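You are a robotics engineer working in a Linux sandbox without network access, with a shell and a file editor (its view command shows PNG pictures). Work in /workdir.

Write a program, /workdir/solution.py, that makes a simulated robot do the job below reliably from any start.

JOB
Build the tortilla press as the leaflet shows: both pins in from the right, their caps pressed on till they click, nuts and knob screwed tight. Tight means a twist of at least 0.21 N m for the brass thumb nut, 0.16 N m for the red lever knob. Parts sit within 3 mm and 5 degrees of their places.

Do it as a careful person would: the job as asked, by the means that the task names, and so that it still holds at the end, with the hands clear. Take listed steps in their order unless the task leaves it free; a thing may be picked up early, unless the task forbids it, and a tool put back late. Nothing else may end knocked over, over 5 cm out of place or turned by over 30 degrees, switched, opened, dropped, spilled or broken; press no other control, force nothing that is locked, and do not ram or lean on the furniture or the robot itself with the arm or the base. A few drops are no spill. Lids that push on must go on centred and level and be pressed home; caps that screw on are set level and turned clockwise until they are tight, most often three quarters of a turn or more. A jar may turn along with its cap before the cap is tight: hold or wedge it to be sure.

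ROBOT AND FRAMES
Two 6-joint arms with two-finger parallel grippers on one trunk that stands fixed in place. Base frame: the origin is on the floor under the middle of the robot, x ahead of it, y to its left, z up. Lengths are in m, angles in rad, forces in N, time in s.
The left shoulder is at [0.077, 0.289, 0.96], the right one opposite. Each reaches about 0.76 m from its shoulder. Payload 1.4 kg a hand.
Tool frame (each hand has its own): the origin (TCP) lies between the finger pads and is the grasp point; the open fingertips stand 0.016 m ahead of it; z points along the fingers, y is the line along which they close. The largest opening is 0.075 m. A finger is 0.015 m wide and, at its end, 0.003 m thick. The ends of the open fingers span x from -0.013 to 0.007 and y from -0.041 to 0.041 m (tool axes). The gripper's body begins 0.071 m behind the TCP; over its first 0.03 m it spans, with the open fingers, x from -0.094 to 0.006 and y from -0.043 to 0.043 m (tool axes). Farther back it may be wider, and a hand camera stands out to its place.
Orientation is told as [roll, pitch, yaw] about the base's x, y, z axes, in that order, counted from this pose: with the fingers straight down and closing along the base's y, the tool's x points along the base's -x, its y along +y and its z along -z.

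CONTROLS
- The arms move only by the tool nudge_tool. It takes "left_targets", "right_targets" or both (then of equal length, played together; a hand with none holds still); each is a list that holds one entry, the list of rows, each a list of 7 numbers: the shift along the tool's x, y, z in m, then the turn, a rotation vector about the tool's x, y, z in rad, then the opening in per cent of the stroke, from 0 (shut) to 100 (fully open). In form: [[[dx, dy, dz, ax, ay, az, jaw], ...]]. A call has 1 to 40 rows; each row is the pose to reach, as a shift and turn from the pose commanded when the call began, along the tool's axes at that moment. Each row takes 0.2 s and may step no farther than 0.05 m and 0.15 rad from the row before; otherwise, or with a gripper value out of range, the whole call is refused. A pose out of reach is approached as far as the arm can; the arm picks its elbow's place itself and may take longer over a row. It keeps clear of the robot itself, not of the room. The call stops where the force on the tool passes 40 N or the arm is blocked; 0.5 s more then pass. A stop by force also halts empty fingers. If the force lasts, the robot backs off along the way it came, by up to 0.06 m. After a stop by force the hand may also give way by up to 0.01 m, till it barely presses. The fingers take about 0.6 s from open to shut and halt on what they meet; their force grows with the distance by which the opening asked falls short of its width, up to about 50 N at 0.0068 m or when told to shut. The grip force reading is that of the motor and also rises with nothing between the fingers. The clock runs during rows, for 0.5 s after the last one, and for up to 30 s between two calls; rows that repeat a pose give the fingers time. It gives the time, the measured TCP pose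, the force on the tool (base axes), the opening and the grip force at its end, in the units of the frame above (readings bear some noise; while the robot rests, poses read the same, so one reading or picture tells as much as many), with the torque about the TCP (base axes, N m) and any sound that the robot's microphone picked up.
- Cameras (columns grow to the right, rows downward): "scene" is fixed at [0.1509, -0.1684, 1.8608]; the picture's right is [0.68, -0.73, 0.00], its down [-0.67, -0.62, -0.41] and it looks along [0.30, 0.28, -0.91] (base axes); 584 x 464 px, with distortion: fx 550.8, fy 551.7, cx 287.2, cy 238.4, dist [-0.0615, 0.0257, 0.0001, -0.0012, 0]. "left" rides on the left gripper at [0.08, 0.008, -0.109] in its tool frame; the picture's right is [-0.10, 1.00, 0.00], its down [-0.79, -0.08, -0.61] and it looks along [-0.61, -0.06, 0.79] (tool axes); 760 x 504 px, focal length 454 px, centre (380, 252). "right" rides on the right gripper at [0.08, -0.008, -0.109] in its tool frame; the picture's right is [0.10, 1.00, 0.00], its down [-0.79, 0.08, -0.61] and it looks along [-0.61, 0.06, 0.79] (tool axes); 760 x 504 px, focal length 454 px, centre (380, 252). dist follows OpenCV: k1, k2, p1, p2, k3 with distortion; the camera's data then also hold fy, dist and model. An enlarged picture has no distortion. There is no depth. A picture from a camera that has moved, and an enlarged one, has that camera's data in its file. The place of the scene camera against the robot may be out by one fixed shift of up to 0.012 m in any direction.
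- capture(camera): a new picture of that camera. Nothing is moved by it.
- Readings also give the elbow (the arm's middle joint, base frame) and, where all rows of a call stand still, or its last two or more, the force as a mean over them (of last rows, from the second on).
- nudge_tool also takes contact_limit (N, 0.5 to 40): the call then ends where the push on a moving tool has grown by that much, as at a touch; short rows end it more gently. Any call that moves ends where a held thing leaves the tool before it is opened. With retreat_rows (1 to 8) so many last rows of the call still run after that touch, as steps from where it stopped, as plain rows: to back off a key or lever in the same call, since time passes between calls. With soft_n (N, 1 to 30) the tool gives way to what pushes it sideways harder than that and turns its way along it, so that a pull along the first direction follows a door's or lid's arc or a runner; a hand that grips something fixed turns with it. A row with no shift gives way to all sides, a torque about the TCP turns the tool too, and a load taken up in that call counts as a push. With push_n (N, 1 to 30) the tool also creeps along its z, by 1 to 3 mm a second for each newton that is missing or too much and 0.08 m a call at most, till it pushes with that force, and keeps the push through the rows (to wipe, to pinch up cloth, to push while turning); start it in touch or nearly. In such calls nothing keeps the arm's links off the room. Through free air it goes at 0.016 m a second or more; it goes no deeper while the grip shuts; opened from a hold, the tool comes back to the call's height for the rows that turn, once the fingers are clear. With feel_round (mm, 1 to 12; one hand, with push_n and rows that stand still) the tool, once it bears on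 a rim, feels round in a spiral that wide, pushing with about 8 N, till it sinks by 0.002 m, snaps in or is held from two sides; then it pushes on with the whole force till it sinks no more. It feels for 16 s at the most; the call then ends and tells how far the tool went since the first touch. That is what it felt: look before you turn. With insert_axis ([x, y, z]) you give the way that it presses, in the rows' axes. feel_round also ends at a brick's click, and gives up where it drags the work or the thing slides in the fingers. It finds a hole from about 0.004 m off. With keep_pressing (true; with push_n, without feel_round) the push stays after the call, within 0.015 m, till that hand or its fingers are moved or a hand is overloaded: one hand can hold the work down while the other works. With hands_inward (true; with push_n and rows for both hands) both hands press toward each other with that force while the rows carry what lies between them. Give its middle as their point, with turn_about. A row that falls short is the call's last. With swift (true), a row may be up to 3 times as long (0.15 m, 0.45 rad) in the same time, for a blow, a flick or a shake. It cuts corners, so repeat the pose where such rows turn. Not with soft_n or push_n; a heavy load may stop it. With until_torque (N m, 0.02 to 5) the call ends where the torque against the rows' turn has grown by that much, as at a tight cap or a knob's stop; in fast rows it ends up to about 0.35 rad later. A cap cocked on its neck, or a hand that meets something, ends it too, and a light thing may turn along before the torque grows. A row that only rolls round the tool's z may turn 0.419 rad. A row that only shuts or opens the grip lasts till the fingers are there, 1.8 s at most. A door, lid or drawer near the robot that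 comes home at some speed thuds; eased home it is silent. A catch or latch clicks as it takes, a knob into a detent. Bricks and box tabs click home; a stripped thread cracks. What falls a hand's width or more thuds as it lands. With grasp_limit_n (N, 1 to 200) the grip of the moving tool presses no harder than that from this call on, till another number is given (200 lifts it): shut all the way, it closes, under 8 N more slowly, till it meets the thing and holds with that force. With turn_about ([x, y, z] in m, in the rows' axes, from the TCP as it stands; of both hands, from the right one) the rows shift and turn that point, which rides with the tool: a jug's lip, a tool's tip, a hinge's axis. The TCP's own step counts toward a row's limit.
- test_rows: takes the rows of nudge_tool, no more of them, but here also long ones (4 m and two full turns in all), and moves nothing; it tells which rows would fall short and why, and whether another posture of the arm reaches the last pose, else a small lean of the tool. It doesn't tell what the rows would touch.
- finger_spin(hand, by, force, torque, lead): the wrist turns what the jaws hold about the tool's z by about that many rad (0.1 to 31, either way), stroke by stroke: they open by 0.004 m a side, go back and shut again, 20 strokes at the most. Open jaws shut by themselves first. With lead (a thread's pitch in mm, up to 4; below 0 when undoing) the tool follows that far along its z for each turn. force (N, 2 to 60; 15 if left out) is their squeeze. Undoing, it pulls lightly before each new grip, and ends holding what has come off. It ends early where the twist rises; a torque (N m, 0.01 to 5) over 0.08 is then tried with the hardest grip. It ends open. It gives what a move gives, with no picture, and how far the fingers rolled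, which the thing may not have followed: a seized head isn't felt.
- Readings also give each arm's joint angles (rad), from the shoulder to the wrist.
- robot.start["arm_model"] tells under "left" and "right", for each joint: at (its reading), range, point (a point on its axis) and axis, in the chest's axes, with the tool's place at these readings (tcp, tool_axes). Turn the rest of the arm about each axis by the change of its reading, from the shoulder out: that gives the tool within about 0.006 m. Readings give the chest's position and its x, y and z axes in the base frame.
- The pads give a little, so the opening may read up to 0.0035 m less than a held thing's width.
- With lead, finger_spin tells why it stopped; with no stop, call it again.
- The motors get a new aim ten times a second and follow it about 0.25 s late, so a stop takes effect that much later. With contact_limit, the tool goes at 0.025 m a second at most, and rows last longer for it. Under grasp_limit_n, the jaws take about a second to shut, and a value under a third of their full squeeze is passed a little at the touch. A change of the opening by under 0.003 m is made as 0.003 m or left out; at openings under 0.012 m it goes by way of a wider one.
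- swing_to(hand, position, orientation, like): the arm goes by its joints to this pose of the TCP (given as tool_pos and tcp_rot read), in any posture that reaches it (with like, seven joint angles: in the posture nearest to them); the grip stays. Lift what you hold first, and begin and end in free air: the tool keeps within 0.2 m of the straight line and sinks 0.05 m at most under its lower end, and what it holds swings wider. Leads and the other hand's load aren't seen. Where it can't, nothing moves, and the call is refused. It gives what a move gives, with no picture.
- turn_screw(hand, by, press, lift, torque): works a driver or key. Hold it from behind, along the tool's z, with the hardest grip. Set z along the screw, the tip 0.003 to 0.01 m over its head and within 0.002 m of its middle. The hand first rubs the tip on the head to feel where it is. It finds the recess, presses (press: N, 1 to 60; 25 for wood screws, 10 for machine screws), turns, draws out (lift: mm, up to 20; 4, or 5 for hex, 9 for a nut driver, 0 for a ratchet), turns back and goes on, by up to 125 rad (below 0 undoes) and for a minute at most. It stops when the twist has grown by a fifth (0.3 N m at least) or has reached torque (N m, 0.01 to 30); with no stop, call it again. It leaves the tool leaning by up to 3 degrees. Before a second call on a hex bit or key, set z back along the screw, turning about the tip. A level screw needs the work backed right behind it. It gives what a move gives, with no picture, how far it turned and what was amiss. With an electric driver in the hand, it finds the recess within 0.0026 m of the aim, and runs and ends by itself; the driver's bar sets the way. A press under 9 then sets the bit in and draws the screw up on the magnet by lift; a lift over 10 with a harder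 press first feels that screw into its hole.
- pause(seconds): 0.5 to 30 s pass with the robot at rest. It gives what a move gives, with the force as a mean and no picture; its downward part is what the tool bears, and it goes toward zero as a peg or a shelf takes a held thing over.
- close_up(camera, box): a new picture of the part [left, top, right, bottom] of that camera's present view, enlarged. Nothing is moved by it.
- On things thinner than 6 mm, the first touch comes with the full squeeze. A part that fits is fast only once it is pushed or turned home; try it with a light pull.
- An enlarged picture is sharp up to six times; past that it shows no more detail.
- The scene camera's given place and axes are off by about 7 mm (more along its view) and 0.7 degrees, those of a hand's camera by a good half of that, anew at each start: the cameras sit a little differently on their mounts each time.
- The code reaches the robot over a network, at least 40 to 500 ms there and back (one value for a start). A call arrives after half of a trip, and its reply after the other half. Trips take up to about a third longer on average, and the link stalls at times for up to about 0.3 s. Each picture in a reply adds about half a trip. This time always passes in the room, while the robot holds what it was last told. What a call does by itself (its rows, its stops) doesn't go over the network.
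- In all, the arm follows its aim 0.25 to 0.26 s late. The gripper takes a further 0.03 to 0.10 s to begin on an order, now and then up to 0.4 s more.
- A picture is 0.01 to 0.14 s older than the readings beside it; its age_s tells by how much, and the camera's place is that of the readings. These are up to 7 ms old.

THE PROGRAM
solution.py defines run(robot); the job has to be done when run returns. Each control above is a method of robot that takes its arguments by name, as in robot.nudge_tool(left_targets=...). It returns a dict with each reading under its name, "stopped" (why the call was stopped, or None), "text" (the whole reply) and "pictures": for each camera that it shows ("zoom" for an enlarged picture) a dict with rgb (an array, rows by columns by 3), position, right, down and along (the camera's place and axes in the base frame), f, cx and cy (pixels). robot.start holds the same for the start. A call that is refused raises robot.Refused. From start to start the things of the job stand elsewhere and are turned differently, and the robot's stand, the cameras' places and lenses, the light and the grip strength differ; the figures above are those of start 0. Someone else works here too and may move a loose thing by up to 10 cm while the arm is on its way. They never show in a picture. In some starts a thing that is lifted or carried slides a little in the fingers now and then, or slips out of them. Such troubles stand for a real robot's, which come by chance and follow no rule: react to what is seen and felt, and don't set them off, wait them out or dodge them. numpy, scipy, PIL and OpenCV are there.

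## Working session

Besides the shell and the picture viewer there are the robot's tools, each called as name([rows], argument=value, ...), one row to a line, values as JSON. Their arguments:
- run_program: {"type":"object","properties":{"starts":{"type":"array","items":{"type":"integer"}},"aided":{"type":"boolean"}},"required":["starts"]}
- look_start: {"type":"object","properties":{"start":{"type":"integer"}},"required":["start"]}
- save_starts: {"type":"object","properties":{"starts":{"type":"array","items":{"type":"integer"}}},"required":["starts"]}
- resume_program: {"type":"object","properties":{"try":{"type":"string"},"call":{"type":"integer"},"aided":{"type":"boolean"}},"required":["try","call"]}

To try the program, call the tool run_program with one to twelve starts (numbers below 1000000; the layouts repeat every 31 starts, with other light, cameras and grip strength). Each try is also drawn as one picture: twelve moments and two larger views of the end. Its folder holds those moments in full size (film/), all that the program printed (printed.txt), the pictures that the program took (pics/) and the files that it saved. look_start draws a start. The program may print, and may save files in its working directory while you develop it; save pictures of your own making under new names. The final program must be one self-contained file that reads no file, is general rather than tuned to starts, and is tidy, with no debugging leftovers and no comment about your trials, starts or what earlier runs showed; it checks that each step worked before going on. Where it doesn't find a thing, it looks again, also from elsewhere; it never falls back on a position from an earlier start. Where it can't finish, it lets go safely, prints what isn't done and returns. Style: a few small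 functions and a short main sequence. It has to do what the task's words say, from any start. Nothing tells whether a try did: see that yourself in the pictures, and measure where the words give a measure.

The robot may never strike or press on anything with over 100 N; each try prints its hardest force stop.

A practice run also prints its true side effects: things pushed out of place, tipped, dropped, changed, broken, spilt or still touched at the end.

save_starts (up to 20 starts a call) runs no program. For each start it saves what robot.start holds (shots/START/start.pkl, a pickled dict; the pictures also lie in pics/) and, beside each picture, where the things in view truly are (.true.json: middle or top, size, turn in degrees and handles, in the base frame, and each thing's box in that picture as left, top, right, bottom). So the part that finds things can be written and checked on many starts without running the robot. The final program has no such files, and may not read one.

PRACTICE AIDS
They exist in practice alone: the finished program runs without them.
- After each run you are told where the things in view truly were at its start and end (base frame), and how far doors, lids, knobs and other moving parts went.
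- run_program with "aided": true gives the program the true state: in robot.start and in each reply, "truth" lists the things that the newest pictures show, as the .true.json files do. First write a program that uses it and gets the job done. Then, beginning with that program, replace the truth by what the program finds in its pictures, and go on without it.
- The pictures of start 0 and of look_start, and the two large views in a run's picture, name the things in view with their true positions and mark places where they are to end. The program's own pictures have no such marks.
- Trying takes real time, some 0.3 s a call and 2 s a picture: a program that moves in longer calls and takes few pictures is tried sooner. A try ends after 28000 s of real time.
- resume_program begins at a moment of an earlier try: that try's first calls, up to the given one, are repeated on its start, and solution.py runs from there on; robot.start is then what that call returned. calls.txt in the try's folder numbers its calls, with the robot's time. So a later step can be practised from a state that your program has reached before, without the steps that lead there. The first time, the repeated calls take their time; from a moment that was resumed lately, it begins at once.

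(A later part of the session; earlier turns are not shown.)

```bash
cd /workdir && wc -l src/*.py && ls runs | tail -15 && nproc
```

```text
  107 src/a_geom.py
   67 src/b_kin.py
  146 src/c_shape.py
   93 src/d_parts.py
  251 src/e_view.py
  208 src/f_arm.py
  166 src/g_plan.py
  132 src/h_cell.py
  152 src/i_find.py
  224 src/j_hand.py
  294 src/k_join.py
   80 src/l_main.py
 1920 total
028_start3
028_start4
028_start5
029_start31
029_start32
029_start33
029_start37
029_start38
029_start39
029_start40
029_start42
029_start43
029_start44
029_start45
029_start46
2
```

```bash
cd /workdir && cat src/a_geom.py src/b_kin.py src/c_shape.py
```

```text
"""Builds the tortilla press with two soft arms, guided by the cameras on their hands.

Models of the parts are fitted to the edges in each picture. One Kalman filter holds the poses of the
parts together with the errors of the arms and cameras. Grasps, regrasps and paths are planned on it.
"""
from contextlib import suppress
from functools import cache, partial
from itertools import product

import cv2
import numpy as np
from scipy.linalg import block_diag
from scipy.spatial import ConvexHull
from scipy.spatial.distance import cdist
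from scipy.spatial.transform import Rotation

X, Y, Z = np.eye(3)
MM, DEG = .001, np.pi / 180
BOTH = (-1, 1)
TABLE, BOARD = .74, .748
PITCH, THREAD = .00125, .0065
RANDOM = np.random.default_rng(0)


class Trouble(Exception):
    """A step did not work out."""


class FellShort(Trouble):
    """An arm could not reach as far as it was told."""


# ---------------------------------------------------------------- poses

def norm(v):
    return np.linalg.norm(v, axis=-1)


def dot(a, b):
    return (a * b).sum(-1, keepdims=True)


def unit(v):
    return v / np.maximum(norm(v), 1e-12)[..., None]


def wrap(angle):
    return (angle + np.pi) % (2 * np.pi) - np.pi


def pose(shift=(0, 0, 0), turn=(0, 0, 0)):
    T = np.eye(4)
    T[:3, :3] = cv2.Rodrigues(np.array(turn, float))[0]
    T[:3, 3] = shift
    return T


def frame(origin, y, z):
    """The pose at origin with this z axis and, as nearly as may be, this y axis."""
    z = unit(np.array(z, float))
    x = unit(np.cross(y, z))
    T = np.tile(np.eye(4), x.shape[:-1] + (1, 1))
    T[..., :3, :] = np.stack(np.broadcast_arrays(x, np.cross(z, x), z, origin), axis=-1)
    return T


def spin(axis, angles, about=(0, 0, 0)):
    """The turn about an axis through a point, for each of the angles."""
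    K = np.zeros((4, 4))
    K[:3] = np.c_[np.cross(np.eye(3), axis), np.cross(about, axis)]
    angles = np.asarray(angles)[..., None, None]
    return np.eye(4) + np.sin(angles) * K + (1 - np.cos(angles)) * (K @ K)


def inv(T):
    return np.linalg.inv(T)


def place(T, points):
    points = np.asarray(points)
    return points @ T[..., :3, :3].swapaxes(-1, -2) + (T[..., None, :3, 3] if points.ndim > 1 else T[..., :3, 3])


def twist(T):
    return np.r_[T[:3, 3], Rotation.from_matrix(T[:3, :3]).as_rotvec()]


def nudged(T, change):
    return T @ pose(change[:3], change[3:])


def line(A, B, steps):
    return np.array([nudged(A, twist(inv(A) @ B) * k / steps) for k in range(1, steps + 1)])


def adjoint(T):
    R = T[:3, :3]
    return np.block([[R, np.cross(np.eye(3), T[:3, 3]) @ R], [0 * R, R]])


def spread(shift, turn):
    """The covariance of a pose, from standard deviations in mm and degrees."""
    return np.diag(np.r_[np.broadcast_to(shift, 3) * MM, np.broadcast_to(turn, 3) * DEG] ** 2)


DOWN = frame([0, 0, 0], Y, -Z)


# ---------------------------------------------------------------- arm kinematics
# Joint angles count from the posture with the upper arm upright and the tool straight down.

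SHOULDER = {"left": np.array([.06, .3, .96]), "right": np.array([.06, -.3, .96])}
MOUNT = {"left": pose([.08, .008, -.109], [-.49679, -.54725, 1.60224]),
         "right": pose([.08, -.008, -.109], [-.53427, -.48408, 1.41584])}
POINTS = np.array([[0, 0, 0], [.02, 0, 0], [.02, 0, .264], [.265, 0, .324], [.265, 0, .25], [.265, 0, .2147]])
AXES = np.array([Z, Y, Y, Y, X, Z])
LIMITS = np.array([[-2.5, 2.5], [-1.536, 2.059], [-1.08, 1.483], [-3.107, -.035], [-1.536, 1.536], [-2.059, 2.059]])
TOOL = pose([.221, 0, .0837]) @ DOWN
WRIST = place(inv(TOOL), POINTS[4])
MASSES = [0, 1.2, .9, .45, .4, .7]
CENTRES = np.array([[0, 0, 0], [.02, 0, .13], [.14, 0, .31], [.28, 0, .29], [.265, 0, .24], [.265, 0, .17]])
STIFFNESS = np.array([370, 370, 370, 14, 14, 13.])
FRICTION = np.array([.7, 1.5, 1, 5, 3.5, 3.5]) * 1e-3


def links(side, q):
    """The motion of each of the six links away from the rest posture."""
    chain = [pose(SHOULDER[side])]
    for j in range(6):
        chain.append(chain[-1] @ spin(AXES[j], q[..., j], POINTS[j]))
    return chain[1:]


def tool_pose(side, q):
    return links(side, q)[5] @ TOOL


def joint_twists(side, q):
    """For each joint, how it moves the tool: shift at the base's origin, then turn."""
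    chain = links(side, q)
    axes = np.stack([T[..., :3, :3] @ axis for T, axis in zip(chain, AXES)], axis=-2)
    points = np.stack([place(T, point) for T, point in zip(chain, POINTS)], axis=-2)
    return np.concatenate([np.cross(points, axes), axes], axis=-1)


def wrench(point, force):
    return np.concatenate(np.broadcast_arrays(force, np.cross(point, force)), axis=-1)


def own_torques(side, q):
    """The torque that the arm's own weight puts on each joint."""
    weights = [wrench(place(T, c), -9.81 * m * Z) for T, c, m in zip(links(side, q), CENTRES, MASSES)]
    return (joint_twists(side, q) * np.cumsum(weights[::-1], axis=0)[::-1]).sum(1)


def joints_for(side, T):
    """The elbow-up joint angles for tool poses; those out of reach give a stretched elbow."""
    x, y, z = np.moveaxis(place(T, WRIST) - SHOULDER[side], -1, 0)
    q1 = np.arctan2(y, x)
    R = spin(Z, -q1) @ T @ DOWN
    pitch = np.arctan2(R[..., 0, 2], R[..., 2, 2])
    r, h = np.hypot(x, y) - .02 + .074 * np.sin(pitch), z + .074 * np.cos(pitch)
    upper, fore = .264, np.hypot(.245, .06)
    bend = np.arccos(np.clip((r * r + h * h - upper ** 2 - fore ** 2) / (2 * upper * fore), -1, 1))
    q2 = np.arctan2(r, h) - np.arctan2(fore * np.sin(bend), upper + fore * np.cos(bend))
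    q3 = bend - np.arctan2(.245, .06)
    q5, q6 = -np.arcsin(np.clip(R[..., 1, 2], -1, 1)), np.arctan2(R[..., 1, 0], R[..., 1, 1])
    return np.stack([q1, q2, q3, wrap(pitch - q2 - q3), q5, q6], axis=-1)


def room(q):
    """How far the joints stay from the nearest limit."""
    return np.minimum(q - LIMITS[:, 0], LIMITS[:, 1] - q).min(-1)


# ---------------------------------------------------------------- shapes, their outlines and what they hide

class Shape:
    """Boxes (low, high, bevel), rods (axis, end, lengths, radii, bevel), other convex solids (corners),
    rims of holes or drawn rings (axis, middle, radius, facing) and plain edges (from, to), all in mm.
    The fault is how far off an edge may seem to lie."""

    def __init__(self, boxes=(), rods=(), hulls=(), rings=(), edges=(), grain=8, fault=.15):
        solids = [list(product(*zip(low, high))) for low, high, _ in boxes]
        solids += [rod_corners(*rod[:4]) for rod in rods] + list(hulls)
        solids = [ConvexHull(np.array(corners) * MM) for corners in solids]
        self.solids = [solid.points for solid in solids]
        self.planes = [np.unique(solid.equations.round(7), axis=0) for solid in solids]
        self.slack = [(.3 * part[-1] + .3) * MM for part in (*boxes, *rods)] + [-MM] * len(hulls)
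        self.corners = np.concatenate(self.solids + [np.array(ends) * MM for ends in edges])
        self.middle = (self.corners.min(0) + self.corners.max(0)) / 2
        self.radius, self.fault = norm(self.corners - self.middle).max(), fault * MM
        self.skin = np.concatenate([surface(solid, grain * MM) for solid in solids] or [self.corners])
        rows = [row for box in boxes for row in box_edges(*box)] + [row for rod in rods for row in rod_edges(*rod)]
        rows += [circle(k, middle, r, [facing, 0], [facing, 0]) for k, middle, r, facing in rings]
        rows += [flank(*np.array(ends), 0, 0, 1) for ends in edges]
        if rows:
            self.at, self.along, self.n1, self.n2, self.bevel, self.flank = map(np.concatenate, zip(*rows))
            self.row = np.repeat(np.arange(len(rows)), [len(row[0]) for row in rows])
            self.weight = np.bincount(self.row)[self.row] ** -.7

    def outline(self, eye):
        """Points, directions, weights and numbers of the edges that show to the eye; short edges tell the most."""
        view = unit(eye - self.at)
        faces = (dot(self.n1, view) > .04).astype(int) + (dot(self.n2, view) > .04)
        across, out = unit(np.cross(self.along, view)), unit(self.n1 + self.n2)
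        way = np.where(faces == 2, out, across * np.sign(dot(across, out)))
        keep = (faces == 1) | (faces == 2) & (abs(dot(self.n1, self.n2) - .75) > .249)
        toward, (slope, rest) = np.cross(across, self.along), np.split(self.n1[:, :2], 2, axis=1)
        share = -slope * dot(self.along, view) / (dot(toward, view) + 1e-9)
        rim = slope * self.along + share * toward + np.sqrt(abs(rest ** 2 - share ** 2)) * self.flank * across
        keep = np.where(self.flank, abs(share) < rest, keep)[:, 0]
        at, along = self.at + np.where(self.flank, rim, way) * self.bevel, np.where(self.flank, np.cross(rim, view), self.along)
        return at[keep], along[keep], self.weight[keep], self.row[keep]

    def hides(self, points, eye):
        """Which of the points lie behind this shape."""
        hidden = np.zeros(len(points), bool)
        for planes, slack in zip(self.planes, self.slack):
            a = planes[:, :3] @ points.T + planes[:, 3:] + slack
            b = planes[:, :3] @ eye[:, None] + planes[:, 3:] + slack
            t = a / (a - b + 1e-12)
            hidden |= np.where(a > b, t, 0).max(0, initial=0) < np.where(a < b, t, 1).min(0, initial=1)
        return hidden

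    def distance(self, points):
        """About how far each point lies outside the shape."""
        return np.min([(planes[:, :3] @ points.T + planes[:, 3:]).max(0) for planes in self.planes], axis=0)


def surface(solid, step):
    points = []
    for corners in solid.points[solid.simplices]:
        n = int(norm(corners - np.roll(corners, 1, 0)).max() / step * 1.5) + 1
        shares = np.array([(i, j, n - i - j) for i in range(n + 1) for j in range(n + 1 - i)]) / n
        points.append(shares @ corners)
    points = np.concatenate([solid.points, *points])
    return points[np.unique(np.round(points / step), axis=0, return_index=True)[1]]


def rod_corners(k, end, lengths, radii):
    profile = np.outer(np.r_[0, lengths], np.eye(3)[k]) + np.outer(radii, np.eye(3)[k - 1])
    return place(spin(np.eye(3)[k], np.arange(16) * np.pi / 8), profile).reshape(-1, 3) + end


def stations(low, high, step=3):
    n = max(3, round((high - low) / step))
    return low + (np.arange(n) + .5) * (high - low) / n


def edge_row(at, along, n1, n2, bevel, side=0):
    """Points on the axis of an edge's rounding, and the faces that meet there."""
    vectors = [np.broadcast_to(v, at.shape) for v in (along, n1, n2)]
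    return [at * MM, *vectors, np.ones((len(at), 1)) * bevel * MM, np.full((len(at), 1), side)]


def flank(a, b, first, last, side):
    """One side of the outline of a cone between two points, with its first and last radius."""
    slope, rest = normal = unit(np.array([first - last, norm(b - a)]))
    shares = stations(0, norm(b - a) / rest, 1.5)[:, None] * rest / norm(b - a)
    radii = (first + (last - first) * shares) / rest
    return edge_row(a + (b - a) * shares - unit(b - a) * slope * radii, unit(b - a), [*normal, 0], X, radii, side)


def box_edges(low, high, bevel):
    ends = np.array([low, high], float) + [[bevel], [-bevel]]
    for k, a, b in np.ndindex(3, 2, 2):
        along, u, v = np.roll(np.eye(3), -k, axis=0)
        at = np.outer(stations(*ends[:, k]), along) + ends[a] * u + ends[b] * v
        yield edge_row(at, along, u * (2 * a - 1), v * (2 * b - 1), bevel)


def circle(k, middle, r, first, second, bevel=0):
    """A round edge between two faces, whose normals are given along the axis and away from it."""
    axis, u, v = np.roll(np.eye(3), -k, axis=0)
    angles = stations(0, 2 * np.pi, min(3 / r, .2))
    radial = np.outer(np.cos(angles), u) + np.outer(np.sin(angles), v)
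    n1, n2 = (along * axis + away * radial for along, away in (first, second))
    return edge_row(middle + radial * r - (n1 + n2) / (1 + dot(n1, n2)) * bevel, np.cross(axis, radial), n1, n2, bevel)


def rod_edges(k, end, lengths, radii, bevel):
    lengths, radii = np.broadcast_arrays(np.r_[0, lengths], radii)
    middles = end + np.outer(lengths, np.eye(3)[k])
    normals = unit(np.r_[[[-1, 0]], np.c_[-np.diff(radii), np.diff(lengths)], [[1, 0]]])
    return ([circle(k, *corner, bevel) for corner in zip(middles, radii, normals, normals[1:])]
            + [flank(*cone, side) for cone in zip(middles, middles[1:], radii, radii[1:]) for side in BOTH])


def finger(s):
    tip, waist, root = ([(6.5, 0, z), (6.5, s * thick, z), (front, 0, z), (front, s * thick / 2, z)]
                        for z, front, thick in ((15, -5.5, 1.9), (-13.5, -30, 6.5), (-52, -65, 22)))
    shape = Shape(hulls=[tip + waist, waist + root, list(product((-96, 7), (0, s * 22), (-72, -52)))], grain=6)
    shape.skin = shape.skin[RANDOM.random(len(shape.skin)) < .035 / norm(shape.skin - TIP * Z + 1e-9) - .1]
    return shape


def finger_edges(s):
    back = [(6.36, s * 1.89, 13), (6.52, s * 6.46, -13.46), (6.88, s * 22.13, -51.69)]
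    return Shape(edges=[back[:2], back[1:], [(-6.12, s * -.85, 13.07), (-51.03, s * 1.78, -36.92)]])


TIP = .015
FINGER, FINGER_EDGES = ({s: make(s) for s in BOTH} for make in (finger, finger_edges))
PALM = Shape([((-96, -48, -90), (7, 48, -71), 0)], [(2, (-44, 0, -200), 112, 31, 0)], grain=18)
LENS = Shape([((64, -24, -126), (96, 24, -93), 0)], grain=14,
             hulls=[[*product((-20,), (-12, 12), (-175, -135)), *product((80,), (-18, 18), (-130, -108))]])
LIMBS = {1: Shape(rods=[(2, (20, 0, -30), 335, 48, 0), (1, (20, -70, 264), 140, 48, 0)], grain=35),
         2: Shape(hulls=[[*rod_corners(0, (-20, 0, 264), 40, 46), *rod_corners(0, (265, 0, 324), 40, 42)]], grain=35),
         3: Shape([((230, -42, 215), (305, 42, 360), 0)], [(0, (300, 0, 255), 55, 36, 0)], grain=30)}


def hand_solids(T, width):
    return [(LENS, T), (PALM, T)] + [(FINGER[s], T @ pose(s * width / 2 * Y)) for s in BOTH]


def arm_solids(side, q, width):
    chain = links(side, q)
    return hand_solids(chain[5] @ TOOL, width) + [(shape, chain[j]) for j, shape in LIMBS.items()]
```

```bash
cd /workdir && cat src/d_parts.py
```

```text
# ---------------------------------------------------------------- the parts
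# Sizes in mm. Each part goes into its place along its own -z; on the press, x points to the hinge, y to the left.

class Kind:
    def __init__(self, shape, paint, mass=0., sites=(), rests=(np.eye(4),), entry=0, lead=(0, 0, 0), turns=1,
                 two_ways=False, torque=0.):
        """A site is a point to grip, the axis to close along, the width there and an extra cost. The entry is how far from its
        place the part first meets its mate, and the lead where. It looks the same in so many turns about z."""
        self.shape, self.paint, self.mass, self.rests = shape, paint, mass, rests
        self.entry, self.lead, self.is_round = entry * MM, np.array(lead) * MM, turns == ROUND
        self.two_ways, self.torque = two_ways, torque
        self.likes = spin(Z, np.arange(turns) * 2 * np.pi / turns)
        cloud = RANDOM.uniform(shape.corners.min(0), shape.corners.max(0), (6000, 3))
        inside = cloud[shape.distance(cloud) < 0]
        self.centre = inside.mean(0) * [not self.is_round, not self.is_round, 1]
        self.core = inside[shape.distance(inside) < -.0015][:40]
        self.grasps = [grasp for site in sites for grasp in grasps_at(self, *site)]


class Grasp:
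    def __init__(self, tool, width, cost):
        self.tool, self.width, self.cost = tool, width, cost
        self.opening = min(width + .016, .075)


def grasps_at(kind, point, axis, width, cost=0):
    """Tool poses in the part's frame, for each lean of the fingers and each depth of their bite."""
    site = frame(np.array(point) * MM, axis, Z)
    patch = place(site, list(product(np.linspace(-.012, .012, 9) * (not kind.is_round), [0], np.linspace(-.012, .012, 25))))
    patch = patch[kind.shape.distance(patch + axis * (width / 2 - 2) * MM) < 0]
    leans = [*range(15, 150, 15), *[37, 52, 67] * (kind.torque > 0)] if kind.is_round else range(-60, 75, 15)
    for lean, flip, bite in product(leans, (0, np.pi), (0, 4, 7, 11, 15)):
        tool = site @ spin(Y, lean * DEG) @ spin(Z, flip) @ DOWN @ pose((bite * MM - TIP) * Z)
        x, _, z = place(inv(tool), patch).T
        touch = np.mean((z < TIP - MM) & (x < .0055) & (x > .9 * (z - TIP) - .0045))
        hand = np.concatenate([place(T, shape.skin) for shape, T in hand_solids(tool, (width + 8) * MM)])
        if touch > .12 and kind.shape.distance(hand).min() > .0015:
            yield Grasp(tool, width * MM, cost + .12 / touch + 1.5 * np.exp(-bite / 4) + 4 * norm(site[:2, 3] - kind.centre[:2]))


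def lying(height, tilt=90):
    return pose([0, 0, height * MM], Y * tilt * DEG)


def pin(length, mass, site):
    shape = Shape(rods=[(2, (0, 0, 0), 15.8, 9.3, .6), (2, (0, 0, -length), (4, length + 1), (2.3, 3.9, 3.9), 0)], fault=.7)
    return Kind(shape, STEEL, mass, [site], [lying(9.3, 90 - 5.4 / length / DEG)],
                length, (0, 0, -length), ROUND, True)


ROUND = 24
DARK, LIGHT, STEEL, RED, BRASS = (.55, .42), (.47, .8), (.1, .12), (1.35, .18), (.35, 1.4)
BASE = Kind(Shape(
    [((-132, -85, 0), (111.8, 85, 30.3), 2), ((107.4, -63, 29), (114.9, 63, 41.8), .5),
     ((83.2, 62, 29), (114.9, 85, 54), .5), ((83.2, -85, 29), (114.9, -62, 54), .5)],
    [(2, (-110, 68 * s, 29), 34.5, 3.9, 0) for s in BOTH],
    rings=[(1, (95, y * s, 42.1), 4.6, out * s) for s in BOTH for y, out in ((85, 1), (62, -1))]
    + [(2, (-110, 68 * s, 64.2), 3, 1) for s in BOTH] + [(2, (0, 0, 30.3), 70, 1)]), DARK)
PLATE = Kind(Shape(
    [((-79.5, -80, 0), (80.1, 80, 22), 1.5), ((-75.1, -20, 19), (65.4, 20, 39.8), 1.5),
     ((77, -61.1, 2.7), (88, 61.1, 20.7), .3)],
    [(1, (95, -61.1, 12.1), 122.2, 11.5, .3)] + [(2, (x, 0, 39), 12.2, 3.85, 0) for x in (12.1, 40.1)],
    rings=[(1, (95, 61.1 * s, 12.1), 4.4, s) for s in BOTH] + [(2, (x, 0, 52.2), 2.8, 1) for x in (12.1, 40.1)]),
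    DARK, .45, [((8, 0, 31), Y, 40), ((26.1, 0, 47), X, 35.7, 5)], entry=23, lead=(95, 0, 0))
BLOCK = Kind(Shape([((-27, -18, 0), (27, 18, 21.7), .5)], rings=[(2, (14 * s, 0, 21.7), 4.7, 1) for s in BOTH]),
             LIGHT, .03, [((0, 0, 11), Y, 36), ((0, 0, 11), X, 54)], entry=12.4, turns=2)
FORK = Kind(Shape(
    [((-20, -85, 0), (20, 85, 12), .5), ((4.7, -17, 11), (17.8, 17, 61.8), .5),
     ((-17.8, 15.8, 11), (17.8, 30, 93.2), .5), ((-17.8, -30, 11), (17.8, -15.8, 93.2), .5)],
    rings=[(1, (0, y * s, 75.5), 4.6, out * s) for s in BOTH for y, out in ((30, 1), (15.8, -1))]
    + [(2, (0, 68 * s, 12), 4.7, 1) for s in BOTH]),
    LIGHT, .12, [((0, 0, 80), Y, 60)] + [((0, 23 * s, 80), X, 35.6) for s in BOTH], entry=34, two_ways=True)
LEVER = Kind(Shape(
    [((7.8, -14.8, -12.1), (249.6, 14.8, 12.1), 1.5)],
    [(1, (0, -14.8, 0), 29.6, 12.9, .3), (2, (228.7, 0, 11), 14.5, 3.9, 0)],
    rings=[(1, (0, 14.8 * s, 0), 4.5, s) for s in BOTH] + [(2, (228.7, 0, 26.2), 3, 1)]),
    DARK, .12, [((x, 0, 0), Y, 29.6) for x in (120, 85, 155)], [pose(Z * .0125)], entry=31, two_ways=True)
LONG_PIN, SHORT_PIN = pin(184.7, .1, ((0, 0, -60), Y, 7.8)), pin(74.5, .06, ((0, 0, 8), Y, 18.6))
CAP = Kind(Shape(rods=[(2, (0, 0, 0), (19.1, 22.1), (9, 9, 5.9), 0)], rings=[(2, (0, 0, 0), 4.2, -1)]),
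           RED, .005, [((0, 0, 11), Y, 18)], [lying(9), np.eye(4)], entry=12, turns=ROUND, two_ways=True)
NUT = Kind(Shape(rods=[(2, (0, 0, 0), 9, 8.9, .3), (2, (0, 0, 8), 12.2, 13.8, .3)],
                 rings=[(2, (0, 0, 20.2), 4.2, 1), (2, (0, 0, 0), 4.2, -1)], fault=.3),
           BRASS, .05, [((0, 0, 14), Y, 27.4)], [np.eye(4), lying(13.4), lying(20.2, 180)], entry=22, turns=ROUND, torque=.21)
KNOB = Kind(Shape(rods=[(2, (0, 0, 0), 17, 10, .3), (2, (0, 0, 15), (6, 20, 26), (10, 17, 17, 11), 0)],
                  rings=[(2, (0, 0, 0), 4.2, -1)]),
            RED, .03, [((0, 0, 27), Y, 34)], [lying(18.8, 95), np.eye(4)], entry=14, turns=ROUND, torque=.16)

KNOB_STEM = RANDOM.permutation(rod_corners(2, (0, 0, 2), 6, 7)) * MM
KNOB.core[::2] = KNOB_STEM[:20]
HEAD_GRASPS = SHORT_PIN.grasps
CRADLES = {kind: Shape(rods=[(2, (0, 0, z - 5), 10, 9, 0) for z in at])
           for kind, at in ((LONG_PIN, (-12, -160)), (SHORT_PIN, (-12, -55)), (CAP, (10,)))}
```

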